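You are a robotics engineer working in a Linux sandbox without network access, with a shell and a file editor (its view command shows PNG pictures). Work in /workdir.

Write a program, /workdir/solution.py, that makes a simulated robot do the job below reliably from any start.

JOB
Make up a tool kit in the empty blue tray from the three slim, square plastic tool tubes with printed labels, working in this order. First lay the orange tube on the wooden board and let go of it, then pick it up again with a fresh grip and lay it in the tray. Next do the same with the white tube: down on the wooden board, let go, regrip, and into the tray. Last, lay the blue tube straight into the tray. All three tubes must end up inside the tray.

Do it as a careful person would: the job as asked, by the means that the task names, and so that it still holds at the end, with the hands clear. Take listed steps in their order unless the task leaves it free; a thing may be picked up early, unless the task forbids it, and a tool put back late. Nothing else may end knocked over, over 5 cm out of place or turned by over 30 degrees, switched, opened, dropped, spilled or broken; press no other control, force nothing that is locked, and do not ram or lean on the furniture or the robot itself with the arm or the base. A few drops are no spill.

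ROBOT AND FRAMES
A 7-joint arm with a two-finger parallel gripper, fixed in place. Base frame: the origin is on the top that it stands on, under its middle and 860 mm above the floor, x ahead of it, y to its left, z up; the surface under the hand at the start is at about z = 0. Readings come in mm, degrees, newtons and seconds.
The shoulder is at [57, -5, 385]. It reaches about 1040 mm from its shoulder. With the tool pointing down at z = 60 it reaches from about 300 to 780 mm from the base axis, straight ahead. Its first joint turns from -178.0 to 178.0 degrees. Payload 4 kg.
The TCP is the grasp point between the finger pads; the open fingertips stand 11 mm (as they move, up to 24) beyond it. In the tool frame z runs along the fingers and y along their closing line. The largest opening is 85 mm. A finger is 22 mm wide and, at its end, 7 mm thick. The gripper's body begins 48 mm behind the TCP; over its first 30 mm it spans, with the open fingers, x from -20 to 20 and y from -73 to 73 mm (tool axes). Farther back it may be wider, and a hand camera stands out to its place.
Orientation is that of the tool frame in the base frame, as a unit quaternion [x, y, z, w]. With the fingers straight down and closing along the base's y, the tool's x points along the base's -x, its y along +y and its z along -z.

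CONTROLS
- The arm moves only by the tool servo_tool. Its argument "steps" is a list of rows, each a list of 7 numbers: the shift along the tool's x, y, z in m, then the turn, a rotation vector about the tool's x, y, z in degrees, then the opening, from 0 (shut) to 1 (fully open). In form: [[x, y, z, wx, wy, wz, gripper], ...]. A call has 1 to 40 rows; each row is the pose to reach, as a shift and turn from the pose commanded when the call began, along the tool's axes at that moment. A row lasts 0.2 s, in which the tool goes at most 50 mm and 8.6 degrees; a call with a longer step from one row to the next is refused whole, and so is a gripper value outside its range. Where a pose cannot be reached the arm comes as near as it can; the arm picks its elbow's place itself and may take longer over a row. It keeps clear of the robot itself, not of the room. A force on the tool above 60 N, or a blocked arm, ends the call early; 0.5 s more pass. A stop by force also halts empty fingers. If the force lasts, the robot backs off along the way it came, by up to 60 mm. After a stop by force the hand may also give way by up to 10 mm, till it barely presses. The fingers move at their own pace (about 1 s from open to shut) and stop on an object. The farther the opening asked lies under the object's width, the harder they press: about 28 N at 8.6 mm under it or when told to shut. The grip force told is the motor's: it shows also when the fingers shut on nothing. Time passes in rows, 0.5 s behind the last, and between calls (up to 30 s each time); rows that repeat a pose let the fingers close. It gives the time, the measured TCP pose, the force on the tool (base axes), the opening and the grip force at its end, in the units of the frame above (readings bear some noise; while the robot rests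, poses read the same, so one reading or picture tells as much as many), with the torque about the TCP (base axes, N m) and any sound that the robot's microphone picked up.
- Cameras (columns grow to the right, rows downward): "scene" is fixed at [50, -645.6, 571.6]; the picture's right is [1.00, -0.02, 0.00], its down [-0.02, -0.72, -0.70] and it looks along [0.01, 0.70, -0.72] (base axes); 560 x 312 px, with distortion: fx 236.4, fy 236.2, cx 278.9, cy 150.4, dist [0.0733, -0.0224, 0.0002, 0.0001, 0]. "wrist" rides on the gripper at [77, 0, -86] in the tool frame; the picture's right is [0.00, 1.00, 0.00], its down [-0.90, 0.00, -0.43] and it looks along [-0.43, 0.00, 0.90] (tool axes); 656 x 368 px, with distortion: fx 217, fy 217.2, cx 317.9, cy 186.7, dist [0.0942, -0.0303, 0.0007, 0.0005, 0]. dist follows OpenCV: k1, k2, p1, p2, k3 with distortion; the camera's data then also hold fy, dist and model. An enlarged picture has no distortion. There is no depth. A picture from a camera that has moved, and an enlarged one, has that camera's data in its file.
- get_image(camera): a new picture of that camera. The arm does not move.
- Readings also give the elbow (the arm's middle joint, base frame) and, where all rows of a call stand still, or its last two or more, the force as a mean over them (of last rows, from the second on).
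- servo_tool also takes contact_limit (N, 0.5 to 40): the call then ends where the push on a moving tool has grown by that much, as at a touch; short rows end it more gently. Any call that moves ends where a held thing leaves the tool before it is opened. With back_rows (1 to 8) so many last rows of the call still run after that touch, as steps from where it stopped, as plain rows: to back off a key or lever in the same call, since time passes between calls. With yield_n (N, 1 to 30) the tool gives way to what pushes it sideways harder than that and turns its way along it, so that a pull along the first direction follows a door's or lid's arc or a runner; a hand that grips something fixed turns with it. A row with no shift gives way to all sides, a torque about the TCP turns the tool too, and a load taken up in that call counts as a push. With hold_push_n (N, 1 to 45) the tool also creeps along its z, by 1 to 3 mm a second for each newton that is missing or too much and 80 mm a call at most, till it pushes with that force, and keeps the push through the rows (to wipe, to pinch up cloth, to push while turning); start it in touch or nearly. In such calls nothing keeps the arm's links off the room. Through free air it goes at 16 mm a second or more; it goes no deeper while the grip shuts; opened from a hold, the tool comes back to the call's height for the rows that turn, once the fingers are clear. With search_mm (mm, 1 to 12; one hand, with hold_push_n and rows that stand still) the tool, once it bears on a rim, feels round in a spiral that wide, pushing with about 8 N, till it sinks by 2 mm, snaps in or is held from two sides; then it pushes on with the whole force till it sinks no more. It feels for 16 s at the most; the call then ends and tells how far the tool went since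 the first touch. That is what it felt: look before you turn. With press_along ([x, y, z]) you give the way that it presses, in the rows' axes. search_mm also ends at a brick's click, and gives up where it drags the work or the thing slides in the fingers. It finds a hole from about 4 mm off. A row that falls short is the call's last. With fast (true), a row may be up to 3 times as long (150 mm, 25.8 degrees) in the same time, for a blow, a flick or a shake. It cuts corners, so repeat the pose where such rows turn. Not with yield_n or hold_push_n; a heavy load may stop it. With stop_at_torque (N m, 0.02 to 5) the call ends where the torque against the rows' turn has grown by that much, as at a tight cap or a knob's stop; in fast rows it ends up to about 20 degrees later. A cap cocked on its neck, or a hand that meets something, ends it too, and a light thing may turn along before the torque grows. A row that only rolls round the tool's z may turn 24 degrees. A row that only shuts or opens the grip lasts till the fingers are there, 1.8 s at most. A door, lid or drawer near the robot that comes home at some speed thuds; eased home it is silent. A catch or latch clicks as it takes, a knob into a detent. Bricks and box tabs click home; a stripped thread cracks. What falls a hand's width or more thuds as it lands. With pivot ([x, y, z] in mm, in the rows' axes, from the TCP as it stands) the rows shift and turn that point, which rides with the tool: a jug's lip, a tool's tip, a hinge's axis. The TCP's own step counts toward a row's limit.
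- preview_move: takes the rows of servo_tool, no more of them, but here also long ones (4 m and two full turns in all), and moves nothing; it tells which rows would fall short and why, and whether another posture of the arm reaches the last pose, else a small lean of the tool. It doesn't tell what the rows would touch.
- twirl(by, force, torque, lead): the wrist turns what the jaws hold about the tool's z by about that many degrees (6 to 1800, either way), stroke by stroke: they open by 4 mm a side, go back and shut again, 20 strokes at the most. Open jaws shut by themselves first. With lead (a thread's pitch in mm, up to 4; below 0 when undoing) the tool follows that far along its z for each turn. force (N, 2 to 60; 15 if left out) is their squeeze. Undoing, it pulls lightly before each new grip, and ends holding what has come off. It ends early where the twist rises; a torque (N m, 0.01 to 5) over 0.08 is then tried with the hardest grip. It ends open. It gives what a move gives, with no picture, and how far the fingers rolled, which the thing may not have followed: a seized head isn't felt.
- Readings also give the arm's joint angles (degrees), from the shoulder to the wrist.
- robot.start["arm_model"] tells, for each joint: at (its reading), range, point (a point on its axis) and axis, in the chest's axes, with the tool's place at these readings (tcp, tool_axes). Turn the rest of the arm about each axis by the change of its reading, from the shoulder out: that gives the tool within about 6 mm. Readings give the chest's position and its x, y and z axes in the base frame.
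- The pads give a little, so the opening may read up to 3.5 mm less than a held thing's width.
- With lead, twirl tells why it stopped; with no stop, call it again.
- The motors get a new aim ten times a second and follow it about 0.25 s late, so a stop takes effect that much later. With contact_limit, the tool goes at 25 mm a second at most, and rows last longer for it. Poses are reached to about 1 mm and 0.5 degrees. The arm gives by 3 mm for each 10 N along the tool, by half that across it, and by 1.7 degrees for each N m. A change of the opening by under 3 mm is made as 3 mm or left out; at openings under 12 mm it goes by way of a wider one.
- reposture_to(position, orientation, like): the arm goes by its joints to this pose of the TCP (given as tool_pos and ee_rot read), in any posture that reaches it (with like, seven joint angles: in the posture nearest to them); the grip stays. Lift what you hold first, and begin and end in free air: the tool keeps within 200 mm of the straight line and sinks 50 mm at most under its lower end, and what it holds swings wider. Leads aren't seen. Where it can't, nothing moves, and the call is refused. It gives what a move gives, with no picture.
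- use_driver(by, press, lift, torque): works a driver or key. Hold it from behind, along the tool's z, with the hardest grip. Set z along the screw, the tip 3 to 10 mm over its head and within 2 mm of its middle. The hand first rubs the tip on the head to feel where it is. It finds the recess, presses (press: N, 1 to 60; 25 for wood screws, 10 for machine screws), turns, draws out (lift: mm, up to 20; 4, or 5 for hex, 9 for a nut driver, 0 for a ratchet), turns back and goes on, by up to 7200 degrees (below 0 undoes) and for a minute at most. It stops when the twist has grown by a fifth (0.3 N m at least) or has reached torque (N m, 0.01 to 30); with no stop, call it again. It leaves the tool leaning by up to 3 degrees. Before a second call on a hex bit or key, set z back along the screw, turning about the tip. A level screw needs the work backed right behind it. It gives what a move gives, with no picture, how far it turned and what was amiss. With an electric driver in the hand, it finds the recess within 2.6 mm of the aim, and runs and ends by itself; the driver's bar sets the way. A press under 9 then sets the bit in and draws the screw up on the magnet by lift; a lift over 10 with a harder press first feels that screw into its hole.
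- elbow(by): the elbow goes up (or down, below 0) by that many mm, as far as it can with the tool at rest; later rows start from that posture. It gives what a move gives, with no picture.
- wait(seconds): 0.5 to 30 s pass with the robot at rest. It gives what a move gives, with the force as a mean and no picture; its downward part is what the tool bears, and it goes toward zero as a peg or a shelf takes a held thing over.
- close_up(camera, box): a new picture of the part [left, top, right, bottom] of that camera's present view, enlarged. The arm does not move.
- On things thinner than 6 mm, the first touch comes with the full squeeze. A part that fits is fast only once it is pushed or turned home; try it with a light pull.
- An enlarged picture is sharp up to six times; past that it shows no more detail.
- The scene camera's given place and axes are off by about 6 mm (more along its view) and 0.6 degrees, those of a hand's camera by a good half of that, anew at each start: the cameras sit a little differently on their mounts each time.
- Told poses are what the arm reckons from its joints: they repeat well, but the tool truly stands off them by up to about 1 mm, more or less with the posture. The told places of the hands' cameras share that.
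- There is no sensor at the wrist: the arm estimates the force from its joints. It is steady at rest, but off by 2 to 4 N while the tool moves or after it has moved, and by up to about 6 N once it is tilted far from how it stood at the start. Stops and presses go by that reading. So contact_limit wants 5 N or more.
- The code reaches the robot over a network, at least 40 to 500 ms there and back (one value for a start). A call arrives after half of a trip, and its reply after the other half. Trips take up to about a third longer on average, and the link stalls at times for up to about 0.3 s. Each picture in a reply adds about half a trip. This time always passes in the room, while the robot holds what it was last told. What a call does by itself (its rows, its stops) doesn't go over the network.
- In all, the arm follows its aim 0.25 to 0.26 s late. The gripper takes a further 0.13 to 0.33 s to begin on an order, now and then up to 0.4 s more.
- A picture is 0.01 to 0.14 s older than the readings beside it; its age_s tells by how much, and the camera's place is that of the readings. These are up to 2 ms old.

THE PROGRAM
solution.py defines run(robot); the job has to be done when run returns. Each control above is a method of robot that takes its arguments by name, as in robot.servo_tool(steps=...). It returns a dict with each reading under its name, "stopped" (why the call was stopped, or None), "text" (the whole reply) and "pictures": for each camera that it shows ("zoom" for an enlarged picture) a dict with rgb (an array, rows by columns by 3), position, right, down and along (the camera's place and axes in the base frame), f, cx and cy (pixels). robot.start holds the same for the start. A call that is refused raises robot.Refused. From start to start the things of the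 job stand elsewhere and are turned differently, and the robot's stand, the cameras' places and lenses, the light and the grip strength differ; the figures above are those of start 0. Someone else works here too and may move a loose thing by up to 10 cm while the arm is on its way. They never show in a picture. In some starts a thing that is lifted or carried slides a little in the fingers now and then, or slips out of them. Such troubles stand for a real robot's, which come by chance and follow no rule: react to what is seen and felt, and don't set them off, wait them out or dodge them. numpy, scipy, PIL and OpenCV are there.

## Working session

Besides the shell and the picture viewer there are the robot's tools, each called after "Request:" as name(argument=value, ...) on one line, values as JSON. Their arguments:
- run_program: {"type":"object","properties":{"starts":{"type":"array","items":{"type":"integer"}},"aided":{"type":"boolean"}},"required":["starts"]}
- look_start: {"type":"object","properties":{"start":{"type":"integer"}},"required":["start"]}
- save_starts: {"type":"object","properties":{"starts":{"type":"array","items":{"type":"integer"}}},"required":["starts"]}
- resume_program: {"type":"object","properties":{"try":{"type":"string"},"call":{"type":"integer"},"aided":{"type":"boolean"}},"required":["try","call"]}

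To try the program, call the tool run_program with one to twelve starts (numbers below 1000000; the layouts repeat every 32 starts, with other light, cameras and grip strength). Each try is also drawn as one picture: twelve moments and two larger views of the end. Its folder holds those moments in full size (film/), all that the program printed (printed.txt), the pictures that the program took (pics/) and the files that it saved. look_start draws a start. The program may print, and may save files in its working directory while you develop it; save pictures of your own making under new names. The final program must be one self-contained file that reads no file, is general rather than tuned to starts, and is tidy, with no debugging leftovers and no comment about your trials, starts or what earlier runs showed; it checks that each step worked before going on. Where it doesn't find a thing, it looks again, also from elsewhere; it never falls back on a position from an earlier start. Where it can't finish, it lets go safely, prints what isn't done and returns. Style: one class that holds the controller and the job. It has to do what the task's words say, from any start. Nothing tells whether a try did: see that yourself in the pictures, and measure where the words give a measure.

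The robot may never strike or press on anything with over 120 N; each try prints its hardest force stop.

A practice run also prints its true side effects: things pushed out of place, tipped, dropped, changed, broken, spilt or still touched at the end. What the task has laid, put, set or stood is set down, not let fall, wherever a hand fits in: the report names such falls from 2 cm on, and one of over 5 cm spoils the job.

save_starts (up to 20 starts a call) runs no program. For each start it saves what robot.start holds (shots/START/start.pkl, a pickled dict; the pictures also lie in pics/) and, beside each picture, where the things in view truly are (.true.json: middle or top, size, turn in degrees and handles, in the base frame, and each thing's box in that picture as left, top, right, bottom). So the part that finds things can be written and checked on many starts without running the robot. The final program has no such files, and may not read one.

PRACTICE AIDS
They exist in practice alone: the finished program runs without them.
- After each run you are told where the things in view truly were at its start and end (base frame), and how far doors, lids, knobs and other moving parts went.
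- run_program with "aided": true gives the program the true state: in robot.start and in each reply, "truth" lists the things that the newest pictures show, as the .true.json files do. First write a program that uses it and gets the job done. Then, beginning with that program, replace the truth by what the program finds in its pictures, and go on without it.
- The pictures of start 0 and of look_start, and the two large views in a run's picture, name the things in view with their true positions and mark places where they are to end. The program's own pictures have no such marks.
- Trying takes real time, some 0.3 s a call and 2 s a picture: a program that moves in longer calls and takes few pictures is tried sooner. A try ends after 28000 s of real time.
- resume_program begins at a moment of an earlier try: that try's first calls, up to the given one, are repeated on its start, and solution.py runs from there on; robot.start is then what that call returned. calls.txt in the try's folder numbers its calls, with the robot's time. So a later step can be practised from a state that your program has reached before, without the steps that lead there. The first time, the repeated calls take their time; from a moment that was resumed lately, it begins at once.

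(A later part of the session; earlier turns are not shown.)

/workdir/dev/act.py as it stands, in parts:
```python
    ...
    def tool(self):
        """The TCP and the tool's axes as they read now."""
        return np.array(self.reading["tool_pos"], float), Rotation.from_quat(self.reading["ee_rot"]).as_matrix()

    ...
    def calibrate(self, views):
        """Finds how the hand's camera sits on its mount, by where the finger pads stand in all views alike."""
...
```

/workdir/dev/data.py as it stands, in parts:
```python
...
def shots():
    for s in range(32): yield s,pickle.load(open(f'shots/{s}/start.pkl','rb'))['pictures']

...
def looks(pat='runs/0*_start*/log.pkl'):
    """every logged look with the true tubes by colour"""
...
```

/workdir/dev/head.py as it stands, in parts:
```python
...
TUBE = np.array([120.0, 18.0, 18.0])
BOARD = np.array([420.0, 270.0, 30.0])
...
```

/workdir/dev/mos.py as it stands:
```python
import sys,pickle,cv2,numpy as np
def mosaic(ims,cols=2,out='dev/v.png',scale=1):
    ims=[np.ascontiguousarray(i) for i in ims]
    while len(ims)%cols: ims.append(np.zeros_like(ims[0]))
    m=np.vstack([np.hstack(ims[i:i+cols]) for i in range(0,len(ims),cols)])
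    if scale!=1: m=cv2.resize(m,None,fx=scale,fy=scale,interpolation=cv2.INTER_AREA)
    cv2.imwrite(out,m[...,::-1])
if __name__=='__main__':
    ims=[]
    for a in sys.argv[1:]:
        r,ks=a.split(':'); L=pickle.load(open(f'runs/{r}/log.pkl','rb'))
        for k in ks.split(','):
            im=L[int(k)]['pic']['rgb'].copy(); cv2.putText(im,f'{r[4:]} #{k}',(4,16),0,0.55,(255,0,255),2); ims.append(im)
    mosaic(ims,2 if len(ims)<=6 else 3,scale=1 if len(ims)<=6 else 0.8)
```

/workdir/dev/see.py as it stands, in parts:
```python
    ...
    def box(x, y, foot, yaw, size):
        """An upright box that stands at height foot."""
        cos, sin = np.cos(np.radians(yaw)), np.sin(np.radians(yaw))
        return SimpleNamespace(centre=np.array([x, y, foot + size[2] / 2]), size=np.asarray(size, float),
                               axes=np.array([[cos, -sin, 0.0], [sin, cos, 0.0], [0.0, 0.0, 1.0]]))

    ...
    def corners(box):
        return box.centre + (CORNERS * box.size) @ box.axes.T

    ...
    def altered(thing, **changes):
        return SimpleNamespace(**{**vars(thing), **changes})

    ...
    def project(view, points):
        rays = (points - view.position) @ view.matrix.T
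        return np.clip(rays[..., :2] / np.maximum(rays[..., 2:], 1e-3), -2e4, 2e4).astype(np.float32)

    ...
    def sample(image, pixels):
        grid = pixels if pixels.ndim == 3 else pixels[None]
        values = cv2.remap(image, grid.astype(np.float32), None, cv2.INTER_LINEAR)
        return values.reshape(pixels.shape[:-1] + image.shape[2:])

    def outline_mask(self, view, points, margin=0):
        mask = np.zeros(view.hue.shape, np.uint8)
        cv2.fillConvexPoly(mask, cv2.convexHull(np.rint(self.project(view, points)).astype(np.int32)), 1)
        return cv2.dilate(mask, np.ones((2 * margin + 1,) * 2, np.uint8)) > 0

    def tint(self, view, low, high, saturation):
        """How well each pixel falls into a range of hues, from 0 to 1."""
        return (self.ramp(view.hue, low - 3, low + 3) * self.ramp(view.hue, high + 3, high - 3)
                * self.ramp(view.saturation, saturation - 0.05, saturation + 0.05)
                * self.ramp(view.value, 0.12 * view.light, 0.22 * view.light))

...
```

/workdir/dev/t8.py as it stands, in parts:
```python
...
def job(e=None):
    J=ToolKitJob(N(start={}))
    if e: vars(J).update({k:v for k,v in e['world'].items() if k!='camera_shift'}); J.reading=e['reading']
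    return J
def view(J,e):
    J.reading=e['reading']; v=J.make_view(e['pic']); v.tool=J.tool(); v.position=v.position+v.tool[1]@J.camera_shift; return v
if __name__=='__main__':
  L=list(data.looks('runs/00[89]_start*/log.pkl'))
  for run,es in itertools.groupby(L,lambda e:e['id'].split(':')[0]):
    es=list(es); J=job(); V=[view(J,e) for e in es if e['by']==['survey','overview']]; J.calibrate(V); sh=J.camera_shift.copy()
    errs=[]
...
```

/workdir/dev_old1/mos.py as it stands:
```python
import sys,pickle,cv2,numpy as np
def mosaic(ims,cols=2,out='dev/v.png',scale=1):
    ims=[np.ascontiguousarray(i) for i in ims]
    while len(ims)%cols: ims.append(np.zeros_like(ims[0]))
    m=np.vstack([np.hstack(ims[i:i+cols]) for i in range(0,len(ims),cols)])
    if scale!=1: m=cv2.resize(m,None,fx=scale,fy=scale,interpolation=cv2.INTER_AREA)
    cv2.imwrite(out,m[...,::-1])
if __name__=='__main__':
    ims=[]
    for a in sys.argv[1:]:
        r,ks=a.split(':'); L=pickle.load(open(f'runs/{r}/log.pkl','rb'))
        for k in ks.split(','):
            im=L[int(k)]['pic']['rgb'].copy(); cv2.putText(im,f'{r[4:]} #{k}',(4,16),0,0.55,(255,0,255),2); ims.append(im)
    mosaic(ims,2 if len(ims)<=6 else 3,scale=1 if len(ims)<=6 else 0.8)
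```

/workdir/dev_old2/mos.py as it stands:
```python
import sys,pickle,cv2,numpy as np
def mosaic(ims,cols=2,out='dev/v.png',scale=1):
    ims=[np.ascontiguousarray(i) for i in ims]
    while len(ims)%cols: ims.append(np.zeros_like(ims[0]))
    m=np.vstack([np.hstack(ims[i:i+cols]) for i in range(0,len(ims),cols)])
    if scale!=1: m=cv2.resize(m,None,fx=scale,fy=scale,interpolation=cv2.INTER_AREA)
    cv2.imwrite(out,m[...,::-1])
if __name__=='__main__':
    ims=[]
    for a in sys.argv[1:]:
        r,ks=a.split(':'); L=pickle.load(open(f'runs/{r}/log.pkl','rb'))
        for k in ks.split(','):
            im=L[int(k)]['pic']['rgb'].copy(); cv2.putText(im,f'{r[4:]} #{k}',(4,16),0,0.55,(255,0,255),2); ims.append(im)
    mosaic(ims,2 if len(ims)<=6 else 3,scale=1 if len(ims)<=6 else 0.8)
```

Request:
run_program(starts=[33,36,40,55,66,69], aided=true)

```text
start 33: the program ran to its end; ended at 291 s after 157 calls; force stops 0; side effects: none; picture: runs/010_start33/film.png
truly, at the start (base frame, mm): tool tube middle [441.0, 325.0, 9.0], turned -84.0 degrees; wooden board top [369.0, 50.0, 30.0], turned 0.0 degrees; blue parts tray top [616.0, 419.0, 4.0], turned -83.0 degrees; tool tube middle [397.0, -331.0, 9.0], turned 166.0 degrees; tool tube middle [590.0, -157.0, 9.0], turned -176.0 degrees; anodised end cover middle [479.0, 50.0, 41.0], turned 12.0 degrees; wooden board middle [369.0, 50.0, 15.0], turned 3.0 degrees; steel flange middle [269.0, 80.0, 46.0], turned 0.0 degrees; lid middle [320.0, 400.0, 284.0], turned 50.0 degrees; water bottle middle [320.0, 400.0, 144.0], turned 50.0 degrees; lid middle [230.0, 380.0, 284.0], turned 0.0 degrees; water bottle middle [230.0, 380.0, 144.0], turned 0.0 degrees; lid middle [325.0,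 495.0, 284.0], turned 150.0 degrees; parts tray middle [616.0, 419.0, 18.0], turned -83.0 degrees; water bottle middle [325.0, 495.0, 144.0], turned 150.0 degrees; lid middle [230.0, 475.0, 284.0], turned 100.0 degrees
truly, at the end (base frame, mm): tool tube middle [640.0, 448.0, 13.0], turned -173.0 degrees; wooden board top [369.0, 50.0, 30.0], turned 0.0 degrees; blue parts tray top [616.0, 419.0, 4.0], turned -83.0 degrees; tool tube middle [572.0, 397.0, 13.0], turned -158.0 degrees; tool tube middle [664.0, 401.0, 13.0], turned -158.0 degrees; parts tray middle [616.0, 419.0, 18.0], turned -83.0 degrees; lid middle [320.0, 400.0, 284.0], turned 50.0 degrees; water bottle middle [320.0, 400.0, 144.0], turned 50.0 degrees; lid middle [325.0, 495.0, 284.0], turned 150.0 degrees; water bottle middle [325.0, 495.0, 144.0], turned 150.0 degrees; lid middle [230.0, 380.0, 284.0], turned 0.0 degrees; lid middle [230.0, 475.0, 284.0], turned 100.0 degrees; water bottle middle [230.0, 380.0, 144.0], turned 0.0 degrees; water bottle middle [230.0, 475.0, 144.0], turned 100.0 degrees; anodised end cover middle [479.0, 50.0, 41.0], turned 12.0 degrees
truly, parts that move: spray bottle trigger turns from 0 (shut) to 20 (open) degrees: -0 at the start, -0 to -0 on the way, -0 at the end; workbench end cabinet second drawer slides from 0 (shut) to 410 (open) mm: 0 at the start, 0 to 0 on the way, 0 at the end; workbench end cabinet third drawer slides from 0 (shut) to 410 (open) mm: 0 at the start, 0 to 0 on the way, 0 at the end
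The orange, the white and the blue tube lie in the tray.
  55.3 >> search_tube [orange] | SLIP 116 |  115.5 >> search_tube [orange] | SLIP 135 |  134.8 >> search_tube [orange] | ..5

start 36: the program ran to its end; ended at 258 s after 135 calls; force stops 0; side effects: none; picture: runs/010_start36/film.png
truly, at the start (base frame, mm): tool tube middle [466.0, 188.0, 9.0], turned 174.0 degrees; wooden board top [400.0, -22.0, 30.0], turned 0.0 degrees; blue parts tray top [626.0, 385.0, 4.0], turned -88.0 degrees; tool tube middle [325.0, -322.0, 9.0], turned -25.0 degrees; tool tube middle [715.0, -210.0, 9.0], turned 87.0 degrees; anodised end cover middle [510.0, -22.0, 41.0], turned 12.0 degrees; wooden board middle [400.0, -22.0, 15.0], turned 3.0 degrees; steel flange middle [300.0, 8.0, 46.0], turned 0.0 degrees
truly, at the end (base frame, mm): tool tube middle [583.0, 410.0, 13.0], turned -178.0 degrees; wooden board top [400.0, -22.0, 30.0], turned 0.0 degrees; blue parts tray top [626.0, 385.0, 4.0], turned -88.0 degrees; tool tube middle [673.0, 363.0, 13.0], turned 17.0 degrees; tool tube middle [583.0, 366.0, 13.0], turned -163.0 degrees; parts tray middle [626.0, 385.0, 18.0], turned -88.0 degrees; lid middle [320.0, 400.0, 284.0], turned 50.0 degrees; water bottle middle [320.0, 400.0, 144.0], turned 50.0 degrees; lid middle [325.0, 495.0, 284.0], turned 150.0 degrees; water bottle middle [325.0, 495.0, 144.0], turned 150.0 degrees; lid middle [230.0, 380.0, 284.0], turned 0.0 degrees; water bottle middle [230.0, 380.0, 144.0], turned 0.0 degrees; lid middle [230.0, 475.0, 284.0], turned 100.0 degrees; water bottle middle [230.0, 475.0, 144.0], turned 100.0 degrees; anodised end cover middle [510.0, -22.0, 41.0], turned 12.0 degrees
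truly, parts that move: workbench end cabinet top drawer slides from 0 (shut) to 410 (open) mm: 0 at the start, 0 to 0 on the way, 0 at the end; workbench end cabinet second drawer slides from 0 (shut) to 410 (open) mm: 0 at the start, 0 to 0 on the way, 0 at the end; workbench end cabinet third drawer slides from 0 (shut) to 410 (open) mm: 0 at the start, 0 to 0 on the way, 0 at the end
The orange, the white and the blue tube lie in the tray.
  55.5 >> search_tube [orange] | ..1

start 40: the program ran to its end; ended at 228 s after 117 calls; force stops 0; side effects: none; picture: runs/010_start40/film.png
truly, at the start (base frame, mm): tool tube middle [202.0, 431.0, 9.0], turned -135.0 degrees; wooden board top [321.0, 245.0, 30.0], turned 45.0 degrees; blue parts tray top [127.0, 726.0, 4.0], turned 124.0 degrees; tool tube middle [417.0, 74.0, 9.0], turned -126.0 degrees; tool tube middle [583.0, 332.0, 9.0], turned -46.0 degrees; anodised end cover middle [399.0, 322.0, 41.0], turned 57.0 degrees; wooden board middle [321.0, 245.0, 15.0], turned 48.0 degrees; steel flange middle [229.0, 195.0, 46.0], turned 45.0 degrees
truly, at the end (base frame, mm): tool tube middle [78.0, 722.0, 13.0], turned -146.0 degrees; wooden board top [321.0, 245.0, 30.0], turned 45.0 degrees; blue parts tray top [127.0, 726.0, 4.0], turned 124.0 degrees; tool tube middle [173.0, 736.0, 13.0], turned 19.0 degrees; tool tube middle [128.0, 691.0, 13.0], turned -161.0 degrees; parts tray middle [127.0, 726.0, 18.0], turned 124.0 degrees; lid middle [-57.0, 509.0, 284.0], turned 95.0 degrees; water bottle middle [-57.0, 509.0, 144.0], turned 95.0 degrees; water bottle middle [-120.0, 580.0, 144.0], turned -165.0 degrees; water bottle middle [-106.0, 431.0, 144.0], turned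 45.0 degrees; water bottle middle [-173.0, 499.0, 144.0], turned 145.0 degrees
The orange, the white and the blue tube lie in the tray.
..0

start 55: the program ran to its end; ended at 227 s after 133 calls; force stops 0; side effects: none; picture: runs/010_start55/film.png
truly, at the start (base frame, mm): tool tube middle [470.0, 401.0, 9.0], turned -95.0 degrees; wooden board top [400.0, 94.0, 30.0], turned 0.0 degrees; blue parts tray top [581.0, 402.0, 4.0], turned -6.0 degrees; tool tube middle [329.0, -264.0, 9.0], turned -36.0 degrees; tool tube middle [520.0, -143.0, 9.0], turned -101.0 degrees; lid middle [320.0, 400.0, 284.0], turned 50.0 degrees; lid middle [230.0, 380.0, 284.0], turned 0.0 degrees; lid middle [230.0, 475.0, 284.0], turned 100.0 degrees; lid middle [325.0, 495.0, 284.0], turned 150.0 degrees; water bottle middle [320.0, 400.0, 144.0], turned 50.0 degrees; water bottle middle [230.0, 380.0, 144.0], turned 0.0 degrees; water bottle middle [230.0, 475.0, 144.0], turned 100.0 degrees; water bottle middle [325.0, 495.0, 144.0], turned 150.0 degrees; steel flange middle [300.0, 124.0, 46.0], turned 0.0 degrees; aluminium block middle [70.0, 350.0, 20.0], turned 95.0 degrees; water bottle middle [-30.0, 450.0, 144.0], turned -160.0 degrees
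truly, at the end (base frame, mm): tool tube middle [560.0, 433.0, 13.0], turned -96.0 degrees; wooden board top [400.0, 94.0, 30.0], turned 0.0 degrees; blue parts tray top [581.0, 402.0, 4.0], turned -6.0 degrees; tool tube middle [593.0, 356.0, 13.0], turned 99.0 degrees; tool tube middle [612.0, 440.0, 13.0], turned 99.0 degrees; parts tray middle [581.0, 402.0, 18.0], turned -6.0 degrees; lid middle [320.0, 400.0, 284.0], turned 50.0 degrees; lid middle [325.0, 495.0, 284.0], turned 150.0 degrees; water bottle middle [320.0, 400.0, 144.0], turned 50.0 degrees; water bottle middle [325.0, 495.0, 144.0], turned 150.0 degrees; lid middle [230.0, 475.0, 284.0], turned 100.0 degrees; lid middle [230.0, 380.0, 284.0], turned 0.0 degrees; water bottle middle [230.0, 475.0, 144.0], turned 100.0 degrees; water bottle middle [230.0, 380.0, 144.0], turned 0.0 degrees; anodised end cover middle [510.0, 94.0, 41.0], turned 12.0 degrees; wooden board middle [400.0, 94.0, 15.0], turned 3.0 degrees
truly, parts that move: spray bottle trigger turns from 0 (shut) to 20 (open) degrees: -0 at the start, -0 to -0 on the way, -0 at the end; workbench end cabinet second drawer slides from 0 (shut) to 410 (open) mm: 0 at the start, 0 to 0 on the way, 0 at the end; workbench end cabinet third drawer slides from 0 (shut) to 410 (open) mm: 0 at the start, 0 to 0 on the way, 0 at the end
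The orange, the white and the blue tube lie in the tray.
SLIP 84 |   84.0 set_down [[602. 375.  31.  49.   0.   0.]] -> False |   85.1 >> search_tube [orange] | ..3

start 66: the program ran to its end; ended at 220 s after 113 calls; force stops 0; side effects: none; picture: runs/010_start66/film.png
truly, at the start (base frame, mm): tool tube middle [371.0, 365.0, 9.0], turned -97.0 degrees; wooden board top [350.0, -59.0, 30.0], turned 0.0 degrees; blue parts tray top [581.0, 404.0, 4.0], turned 174.0 degrees; tool tube middle [303.0, -288.0, 9.0], turned -33.0 degrees; tool tube middle [582.0, -296.0, 9.0], turned 13.0 degrees; anodised end cover middle [460.0, -59.0, 41.0], turned 12.0 degrees; wooden board middle [350.0, -59.0, 15.0], turned 3.0 degrees; steel flange middle [250.0, -29.0, 46.0], turned 0.0 degrees
truly, at the end (base frame, mm): tool tube middle [560.0, 434.0, 13.0], turned -97.0 degrees; wooden board top [350.0, -59.0, 30.0], turned 0.0 degrees; blue parts tray top [581.0, 404.0, 4.0], turned 174.0 degrees; tool tube middle [593.0, 358.0, 13.0], turned 99.0 degrees; tool tube middle [611.0, 444.0, 13.0], turned -82.0 degrees; parts tray middle [581.0, 404.0, 18.0], turned 174.0 degrees; lid middle [275.0, 495.0, 284.0], turned 150.0 degrees; lid middle [270.0, 400.0, 284.0], turned 50.0 degrees; water bottle middle [275.0, 495.0, 144.0], turned 150.0 degrees; water bottle middle [270.0, 400.0, 144.0], turned 50.0 degrees; lid middle [180.0, 475.0, 284.0], turned 100.0 degrees; lid middle [180.0, 380.0, 284.0], turned 0.0 degrees; water bottle middle [180.0, 475.0, 144.0], turned 100.0 degrees; water bottle middle [180.0, 380.0, 144.0], turned 0.0 degrees
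truly, parts that move: spray bottle trigger turns from 0 (shut) to 20 (open) degrees: -0 at the start, -0 to -0 on the way, -0 at the end; workbench end cabinet second drawer slides from 0 (shut) to 410 (open) mm: 0 at the start, 0 to 0 on the way, 0 at the end; workbench end cabinet third drawer slides from 0 (shut) to 410 (open) mm: 0 at the start, 0 to 0 on the way, 0 at the end
The orange, the white and the blue tube lie in the tray.
..0

start 69: the program ran to its end; ended at 208 s after 124 calls; force stops 0; side effects: none; picture: runs/010_start69/film.png
truly, at the start (base frame, mm): tool tube middle [430.0, 239.0, 9.0], turned 6.0 degrees; wooden board top [400.0, -11.0, 30.0], turned 0.0 degrees; blue parts tray top [631.0, 375.0, 4.0], turned -155.0 degrees; tool tube middle [413.0, -339.0, 9.0], turned -174.0 degrees; tool tube middle [555.0, -239.0, 9.0], turned 110.0 degrees; water bottle middle [320.0, 400.0, 144.0], turned 50.0 degrees; lid middle [230.0, 380.0, 284.0], turned 0.0 degrees; water bottle middle [230.0, 380.0, 144.0], turned 0.0 degrees; lid middle [325.0, 495.0, 284.0], turned 150.0 degrees; water bottle middle [325.0, 495.0, 144.0], turned 150.0 degrees; lid middle [230.0, 475.0, 284.0], turned 100.0 degrees; water bottle middle [230.0, 475.0, 144.0], turned 100.0 degrees; steel flange middle [300.0, 19.0, 46.0], turned 0.0 degrees; wooden board middle [400.0, -11.0, 15.0], turned 3.0 degrees; anodised end cover middle [510.0, -11.0, 41.0], turned 12.0 degrees; parts tray middle [631.0, 375.0, 18.0], turned -155.0 degrees
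truly, at the end (base frame, mm): tool tube middle [671.0, 345.0, 13.0], turned -65.0 degrees; wooden board top [400.0, -11.0, 30.0], turned 0.0 degrees; blue parts tray top [631.0, 375.0, 4.0], turned -155.0 degrees; tool tube middle [628.0, 326.0, 13.0], turned -49.0 degrees; tool tube middle [555.0, -239.0, 9.0], turned 110.0 degrees
truly, parts that move: spray bottle trigger turns from 0 (shut) to 20 (open) degrees: -0 at the start, -0 to -0 on the way, -0 at the end; workbench end cabinet top drawer slides from 0 (shut) to 410 (open) mm: 0 at the start, 0 to 0 on the way, 0 at the end; workbench end cabinet second drawer slides from 0 (shut) to 410 (open) mm: 0 at the start, 0 to 0 on the way, 0 at the end; workbench end cabinet third drawer slides from 0 (shut) to 410 (open) mm: 0 at the start, 0 to 0 on the way, 0 at the end
Stopped, because the white tube is not found. Not done: laying the white tube on the tray, laying the blue tube on the tray.
 165.0 >> search_tube [white] | ..1
```

```bash
cd /workdir && tail -32 runs/010_start69/log.txt | cut -c1-200; python3 dev/mos.py 010_start69:22,23,24,25
```

```text
 141.2 move [[396.  -9.  57.  50.   0.   0.],10] -> True now [395.8  -8.8  56.9  49.7  -0.2  -0.2] F[-0.6, -0.9, 0.5] open 48.3 g0 
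 143.0 set_opening [6.00] -> None open 17.8 z 57.0 F[0.3, -1.7, 1.0] 
 143.0 measure_held [] -> None<[ 0.  0. 18.] y0 p-0> ERR [-1.2 -0.9 -0. ] -0.4 tilt 0 #20
 144.4 move [[396.  -9.  69.  49.  -0.  -0.]] -> True now [396.8  -9.6  68.7  49.3  -0.1  -0.3] F[0.7, -1.8, 0.8] open 17.8 g23  inhand [ 2.1 -0.2 17.7] tilt 0
 146.2 move [[397. -10. 120.  49.  -0.  -0.]] -> True now [396.8  -8.8 120.3  49.1  -0.1  -0.3] F[-0.4, -1.3, 0.3] open 17.8 g23  inhand [ 1.5  0.3 18.3] tilt 0
 146.2 pick [white] -> True
 146.2 choose_tray_place [] -> [628. 324.  31. 101.   0.  -0.] merit [0.94,0.90,[-45.  24.  15.]]
 151.1 move [[628. 324. 120. 101.   0.  -0.]] -> True now [626.  325.1 120.1 100.9   0.    0.1] F[0.2, -3.2, -0.2] open 17.8 g23  inhand [ 1.3 -0.2 20.1] tilt 1
 151.1 measure_held [] -> None<[ 0.  0. 18.] y0 p-0> ERR [ 1.  -0.9  2.1] -0.2 tilt 1 #21
 151.1 refit_slab [] -> <[630.1 375.6  17.5] y115 p0 s1.00> ERR [-0.9  0.6 13.5] 0.5 tilt None
 151.1 choose_tray_place [] -> [628. 325.  31. 101.   0.  -0.] merit [0.96,0.93,[-45.  24.  15.]]
 152.9 move [[628. 325. 120. 101.   0.  -0.]] -> True now [627.4 324.7 120.1 100.5   0.1  -0.4] F[-1.2, -1.2, 2.1] open 17.8 g23  inhand [ 0.6 -0.  20.1] tilt 1
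 156.9 move [[628. 325.  45. 101.   0.  -0.],8] -> True now [628.2 324.4  45.1 100.6   0.5  -0.1] F[0.9, -1.4, 0.5] open 17.8 g24  inhand [ 0.7  0.1 20.1] tilt 1
 159.5 move [[628. 325.  19. 101.   0.  -0.],2.50] -> False now [628.4 325.   32.7 101.1   0.   -0.3] F[0.2, -2.1, 1.7] open 17.8 g23 in row 10: the force on the tool chan inhand [ 1.1  0.4 19.7] tilt
 161.2 move [[628. 325.  19. 101.   0.  -0.],2.50] -> False now [628.7 325.3  32.7 101.    0.2  -0.2] F[-0.6, -0.4, 1.2] open 17.8 g23 in row 5: the force on the tool chang inhand [ 1.1 -0.1 19.7] til
 161.2 set_down [[628. 325.  31. 101.   0.  -0.]] -> True
 162.8 set_opening [27.00] -> None open 27.6 z 32.7 F[-0.5, -0.6, 1.0] 
 165.0 lay [tray] -> True
 165.0 refit_slab [] -> <[630.1 375.3  17.5] y115 p0 s1.00> ERR [-0.9  0.3 13.5] 0.3 tilt None
 165.0 find_tube [white] -> None #22 cands [0.00,0.20]
 165.0 >> search_tube [white]
 169.5 find_tube [orange,0.72] -> <[671.9 345.6  13. ] y116 p0 s1.09> ERR [0.9 0.6 0. ] 0.6 tilt 0 #23
 169.5 find_tube [white] -> None #23 cands [0.22,0.49]
 176.0 find_tube [orange,0.72] -> <[670.1 345.3  13. ] y116 p0 s0.93> ERR [-0.9  0.3  0. ] 0.9 tilt 0 #24
 176.0 find_tube [white] -> None #24 cands [0.00,0.20]
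 185.4 find_tube [white,0.40] -> None #25 cands [0.00,0.20]
 189.3 find_tube [white,0.40] -> None #26 cands [0.00,0.20]
 191.8 find_tube [white,0.40] -> None #27 cands [0.00,0.20]
 195.3 find_tube [white,0.40] -> None #28 cands [0.00,0.20]
 199.0 find_tube [white,0.40] -> None #29 cands [0.00,0.20]
 201.9 find_tube [white,0.40] -> None #30 cands [0.00,0.20]
 208.0 find_tube [white,0.40] -> None #31 cands [0.20,0.28]
```

View /workdir/dev/v.png

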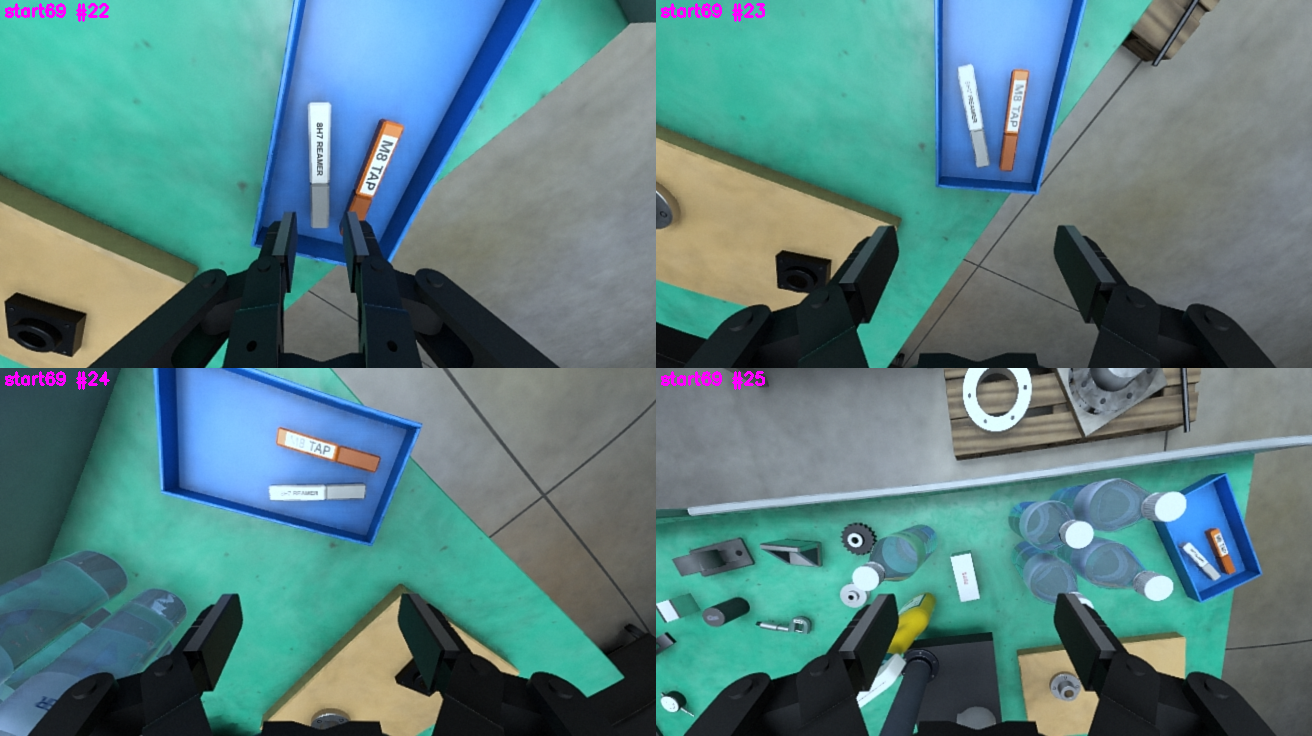

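```bash
cd /workdir && cat > dev/t17.py <<'E'
import sys; sys.path.insert(0,'dev')
from t8 import *
import glob
np.set_printoptions(precision=2)
for f in sorted(glob.glob('runs/00[89]_start*/log.pkl')+glob.glob('runs/010_start6*/log.pkl')):
    es=list(data.looks(f)); J=job(); V=[view(J,e) for e in es if e['by']==['survey','overview']]; J.calibrate(V); sh=J.camera_shift
    J=job(es[-1]); wood=[];green=[]
    for v in V:
        m=J.outline_mask(v,J.corners(J.altered(J.board,size=BOARD-[40,40,0]))[1::2])&(v.free>0)&(J.wood(v)>0.5); wood.append(v.rgb[m])
        green.append(v.rgb[(J.tint(v,130,180,0.25)>0.9)&(v.free>0)])
    wood=np.median(np.vstack(wood),0); green=np.median(np.vstack(green),0); W={k:[] for k in('bench','board','tray')}; RG=[]
    for e in es:
        t=e['tubes'].get('white')
        if not t or e['world']['held'] is not None or e['reading']['tool_pos'][2]>250 or np.linalg.norm(np.subtract(t['centre'],e['reading']['tool_pos'])[:2])>60: continue
        J=job(e); J.camera_shift=sh; v=view(J,e); b=J.box(*t['centre'][:2],t['centre'][2]-9,t['yaw'],TUBE)
        px=J.project(v,b.centre+np.array([[x,y,8] for x in np.linspace(-50,50,21) for y in(-3,3)])@b.axes.T)
        W['bench' if t['centre'][2]<11 else 'tray' if t['centre'][2]<20 else 'board'].append(np.median(J.sample(v.lab,px),0)); c=J.sample(v.rgb,px); RG.append(np.median(c/c[:,1:2],0))
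    print(f[5:16],'wood',(wood/wood[1])[[0,2]],'%.2f'%wood[1],'green',(green/green[1])[[0,2]],'%.2f'%green[1],'white',np.mean(RG,0)[[0,2]],*[np.mean(w,0).round() if w else '' for w in W.values()])
E
python3 dev/t17.py
```

```text
numpy/_core/fromnumeric.py:3860: RuntimeWarning: Mean of empty slice.
  return _methods._mean(a, axis=axis, dtype=dtype,
numpy/_core/_methods.py:144: RuntimeWarning: invalid value encountered in scalar divide
  ret = ret.dtype.type(ret / rcount)
Traceback (most recent call last):
  File "/workdir/dev/t17.py", line 18, in <module>
    print(f[5:16],'wood',(wood/wood[1])[[0,2]],'%.2f'%wood[1],'green',(green/green[1])[[0,2]],'%.2f'%green[1],'white',np.mean(RG,0)[[0,2]],*[np.mean(w,0).round() if w else '' for w in W.values()])
                                                                                                                      ~~~~~~~~~~~~~^^^^^^^
IndexError: invalid index to scalar variable.
```

```bash
cd /workdir && sed -i "s/^    print(f\[5:16\]/    if RG: print(f[5:16]/" dev/t17.py && python3 dev/t17.py 2>/dev/null
```

```text
008_start7/ wood [1.16 0.78] 0.86 green [0.5  0.85] 0.84 white [1.03 0.99] [93.  2.  2.] [85.  2.  2.] [83.  2.  1.]
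008_start9/ wood [1.21 0.75] 0.76 green [0.52 0.83] 0.69 white [1.04 0.97] [106.   2.   5.] [92.  2.  4.] [108.   1.   4.]
009_start32 wood [1.07 0.76] 0.93 green [0.52 0.82] 0.93 white [1.01 0.99] [101.  -0.   1.] [100.   0.   0.] [102.   0.   4.]
009_start33 wood [1.12 0.77] 0.83 green [0.45 0.86] 0.81 white [0.99 1.  ] [109.  -1.  -1.] [102.  -0.  -0.] [118.  -0.  -0.]
009_start34 wood [1.16 0.78] 0.76 green [0.49 0.87] 0.72 white [0.98 1.02] [102.  -0.  -2.] [94. -0. -2.] [122.  -0.  -4.]
009_start36 wood [1.16 0.71] 0.86 green [0.53 0.77] 0.88 white [1.03 0.95] [99. -0.  4.] [95.  1.  9.] [91.  0.  6.]
009_start37 wood [1.23 0.74] 0.79 green [0.5  0.82] 0.77 white [1.04 0.98] [97.  3.  6.] [93.  2.  4.] [107.   2.   3.]
009_start38 wood [1.1  0.74] 0.82 green [0.49 0.8 ] 0.78 white [0.98 0.99] [98. -3.  0.] [91. -3.  1.] [100.  -2.   1.]
009_start40 wood [1.16 0.76] 0.75 green [0.5  0.84] 0.73 white [1.   0.99] [95. -1.  1.] [98. -1.  1.] [106.  -1.   1.]
009_start42 wood [1.2  0.76] 0.64 green [0.51 0.86] 0.65 white [1. 1.] [114.   0.  -0.] [102.   0.  -0.] [118.   0.  -1.]
009_start44 wood [1.13 0.74] 0.73 green [0.49 0.81] 0.72 white [1.   0.97] [86. -1.  5.] [91. -1.  3.] [103.  -2.   5.]
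009_start48 wood [1.23 0.71] 0.71 green [0.5  0.81] 0.69 white [1.04 0.95] [101.   1.   5.] [86.  2.  7.] [106.   2.   8.]
009_start53 wood [1.27 0.68] 0.79 green [0.57 0.75] 0.75 white [1.09 0.9 ] [108.   0.  12.] [92.  5. 15.] [108.   3.  15.]
009_start55 wood [1.15 0.74] 0.86 green [0.52 0.8 ] 0.81 white [1.02 0.98] [109.   1.   2.] [95.  1.  3.] [119.   1.   3.]
010_start66 wood [1.2  0.78] 0.75 green [0.49 0.88] 0.78 white [1.02 1.02] [101.   2.  -2.] [86.  2. -1.] [106.   2.  -3.]
010_start69 wood [1.09 0.79] 0.67 green [0.42 0.9 ] 0.68 white [0.91 1.05] [108.  -5.  -8.] [100.  -5.  -8.] [113.  -7.  -9.]
```

```bash
cd /workdir && cat > dev/t18.py <<'E'
import sys; sys.path.insert(0,'dev')
from t8 import *
import glob
np.set_printoptions(precision=2)
def green(rgb):
    rgb=cv2.GaussianBlur(np.float32(rgb)/255,(0,0),0.7); h,s,v=cv2.split(cv2.cvtColor(rgb,cv2.COLOR_RGB2HSV))
    m=(h>125)&(h<185)&(s>0.25)&(v>0.25); c=rgb[m]; return np.median(c/c[:,1:2],0)[[0,2]],m.mean(),np.median(c[:,1])
R=[]
for s,p in data.shots():
    a,b=green(p['wrist']['rgb']),green(p['scene']['rgb']); R.append([*a[0],a[1],a[2],*b[0],b[1]])
R=np.array(R); print(np.percentile(R,[0,10,50,90,100],axis=0))
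for f in sorted(glob.glob('runs/009_start*')+glob.glob('runs/010_start6*')):
    L=pickle.load(open(f+'/log.pkl','rb')); G=np.array([[*green(e['pic']['rgb'])[0],green(e['pic']['rgb'])[1]] for e in L])
    print(f[5:],G[0],np.percentile(G[:,0],[0,50,100]),np.percentile(G[:,1],[0,50,100]),G[:,2].min().round(2))
E
python3 dev/t18.py; ls runs/010_start69/pics | head -5
```

```text
[[0.46 0.75 0.18 0.59 0.42 0.75 0.09]
 [0.48 0.77 0.21 0.61 0.46 0.78 0.15]
 [0.53 0.82 0.28 0.71 0.5  0.81 0.26]
 [0.56 0.86 0.35 0.9  0.53 0.84 0.39]
 [0.58 0.89 0.42 0.99 0.55 0.89 0.43]]
009_start32 [0.56 0.83 0.22] [0.45 0.51 0.6 ] [0.8  0.81 0.85] 0.18
009_start33 [0.49 0.87 0.23] [0.37 0.47 0.5 ] [0.84 0.86 0.87] 0.19
009_start34 [0.48 0.87 0.26] [0.4  0.48 0.53] [0.84 0.87 0.88] 0.15
009_start36 [0.55 0.78 0.19] [0.43 0.54 0.6 ] [0.75 0.77 0.79] 0.19
009_start37 [0.52 0.82 0.19] [0.4  0.49 0.55] [0.79 0.81 0.83] 0.19
009_start38 [0.54 0.81 0.22] [0.4  0.48 0.54] [0.78 0.8  0.81] 0.18
009_start40 [0.49 0.84 0.18] [0.41 0.49 0.53] [0.82 0.84 0.85] 0.18
009_start42 [0.49 0.85 0.27] [0.4  0.48 0.54] [0.83 0.85 0.86] 0.13
009_start44 [0.5 0.8 0.2] [0.39 0.5  0.57] [0.78 0.8  0.82] 0.18
009_start48 [0.49 0.8  0.29] [0.4  0.5  0.58] [0.78 0.81 0.82] 0.19
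009_start53 [0.6  0.75 0.18] [0.47 0.55 0.64] [0.73 0.75 0.76] 0.15
009_start55 [0.52 0.8  0.31] [0.41 0.52 0.61] [0.78 0.81 0.83] 0.17
010_start66 [0.49 0.87 0.15] [0.41 0.47 0.55] [0.86 0.87 0.89] 0.03
010_start69 [0.41 0.89 0.29] [0.35 0.42 0.47] [0.87 0.89 0.9 ] 0.03
000_scene.json
000_scene.png
000_wrist.json
000_wrist.png
007_wrist.json
```

```bash
cd /workdir && cat > dev/t19.py <<'E'
import sys; sys.path.insert(0,'dev')
from t8 import *
import glob,re
np.set_printoptions(precision=2)
W={7:(1.03,.99),9:(1.04,.97),32:(1.01,.99),33:(.99,1),34:(.98,1.02),36:(1.03,.95),37:(1.04,.98),38:(.98,.99),40:(1,.99),42:(1,1),44:(1,.97),48:(1.04,.95),53:(1.09,.9),55:(1.02,.98),66:(1.02,1.02),69:(.91,1.05)}
R=[]
for s,w in W.items():
    f=sorted(glob.glob(f'runs/0*_start{s}/pics/000_wrist.png'))[-1]
    rgb=cv2.GaussianBlur(np.float32(cv2.imread(f)[...,::-1])/255,(0,0),0.7); h,sa,v=cv2.split(cv2.cvtColor(rgb,cv2.COLOR_RGB2HSV)); r=[]
    for lo,hi,sm in((22,75,.16),(125,185,.25)):
        m=(h>lo)&(h<hi)&(sa>sm)&(v>0.35)&(v<0.96); c=rgb[m]; r+=[*np.median(c/c[:,1:2],0)[[0,2]]]
    R.append([*w,*r]); print(s,np.array(R[-1]))
R=np.log(np.array(R)); print(np.exp(np.median(R,0)))
for k in(0,1):
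    X=np.c_[np.ones(len(R)),R[:,2+k],R[:,4+k]]
    for cols in([0,1],[0,2],[0,1,2]):
        c=np.linalg.lstsq(X[:,cols],R[:,k],rcond=None)[0]; print(k,cols,c,(R[:,k]-X[:,cols]@c).std().round(3),R[:,k].std().round(3))
E
python3 dev/t19.py
```

```text
7 [1.03 0.99 1.18 0.84 0.49 0.85]
9 [1.04 0.97 1.15 0.84 0.54 0.83]
32 [1.01 0.99 1.13 0.83 0.53 0.81]
33 [0.99 1.   1.12 0.77 0.44 0.86]
34 [0.98 1.02 1.16 0.78 0.5  0.87]
36 [1.03 0.95 1.14 0.79 0.54 0.77]
37 [1.04 0.98 1.19 0.82 0.52 0.82]
38 [0.98 0.99 1.05 0.81 0.53 0.81]
40 [1.   0.99 1.17 0.76 0.49 0.84]
42 [1.   1.   1.2  0.73 0.48 0.85]
44 [1.   0.97 1.15 0.8  0.55 0.81]
48 [1.04 0.95 1.24 0.7  0.52 0.81]
53 [1.09 0.9  1.26 0.79 0.61 0.75]
55 [1.02 0.98 1.2  0.74 0.55 0.81]
66 [1.02 1.02 1.14 0.87 0.53 0.88]
69 [0.91 1.05 1.1  0.76 0.44 0.9 ]
[1.01 0.99 1.15 0.79 0.52 0.83]
0 [0, 1] [-0.08  0.59] 0.028 0.038
0 [0, 2] [0.25 0.36] 0.026 0.038
0 [0, 1, 2] [0.13 0.41 0.28] 0.02 0.038
1 [0, 1] [-0.01  0.05] 0.034 0.034
1 [0, 2] [0.11 0.68] 0.014 0.034
1 [0, 1, 2] [0.11 0.   0.68] 0.014 0.034
```

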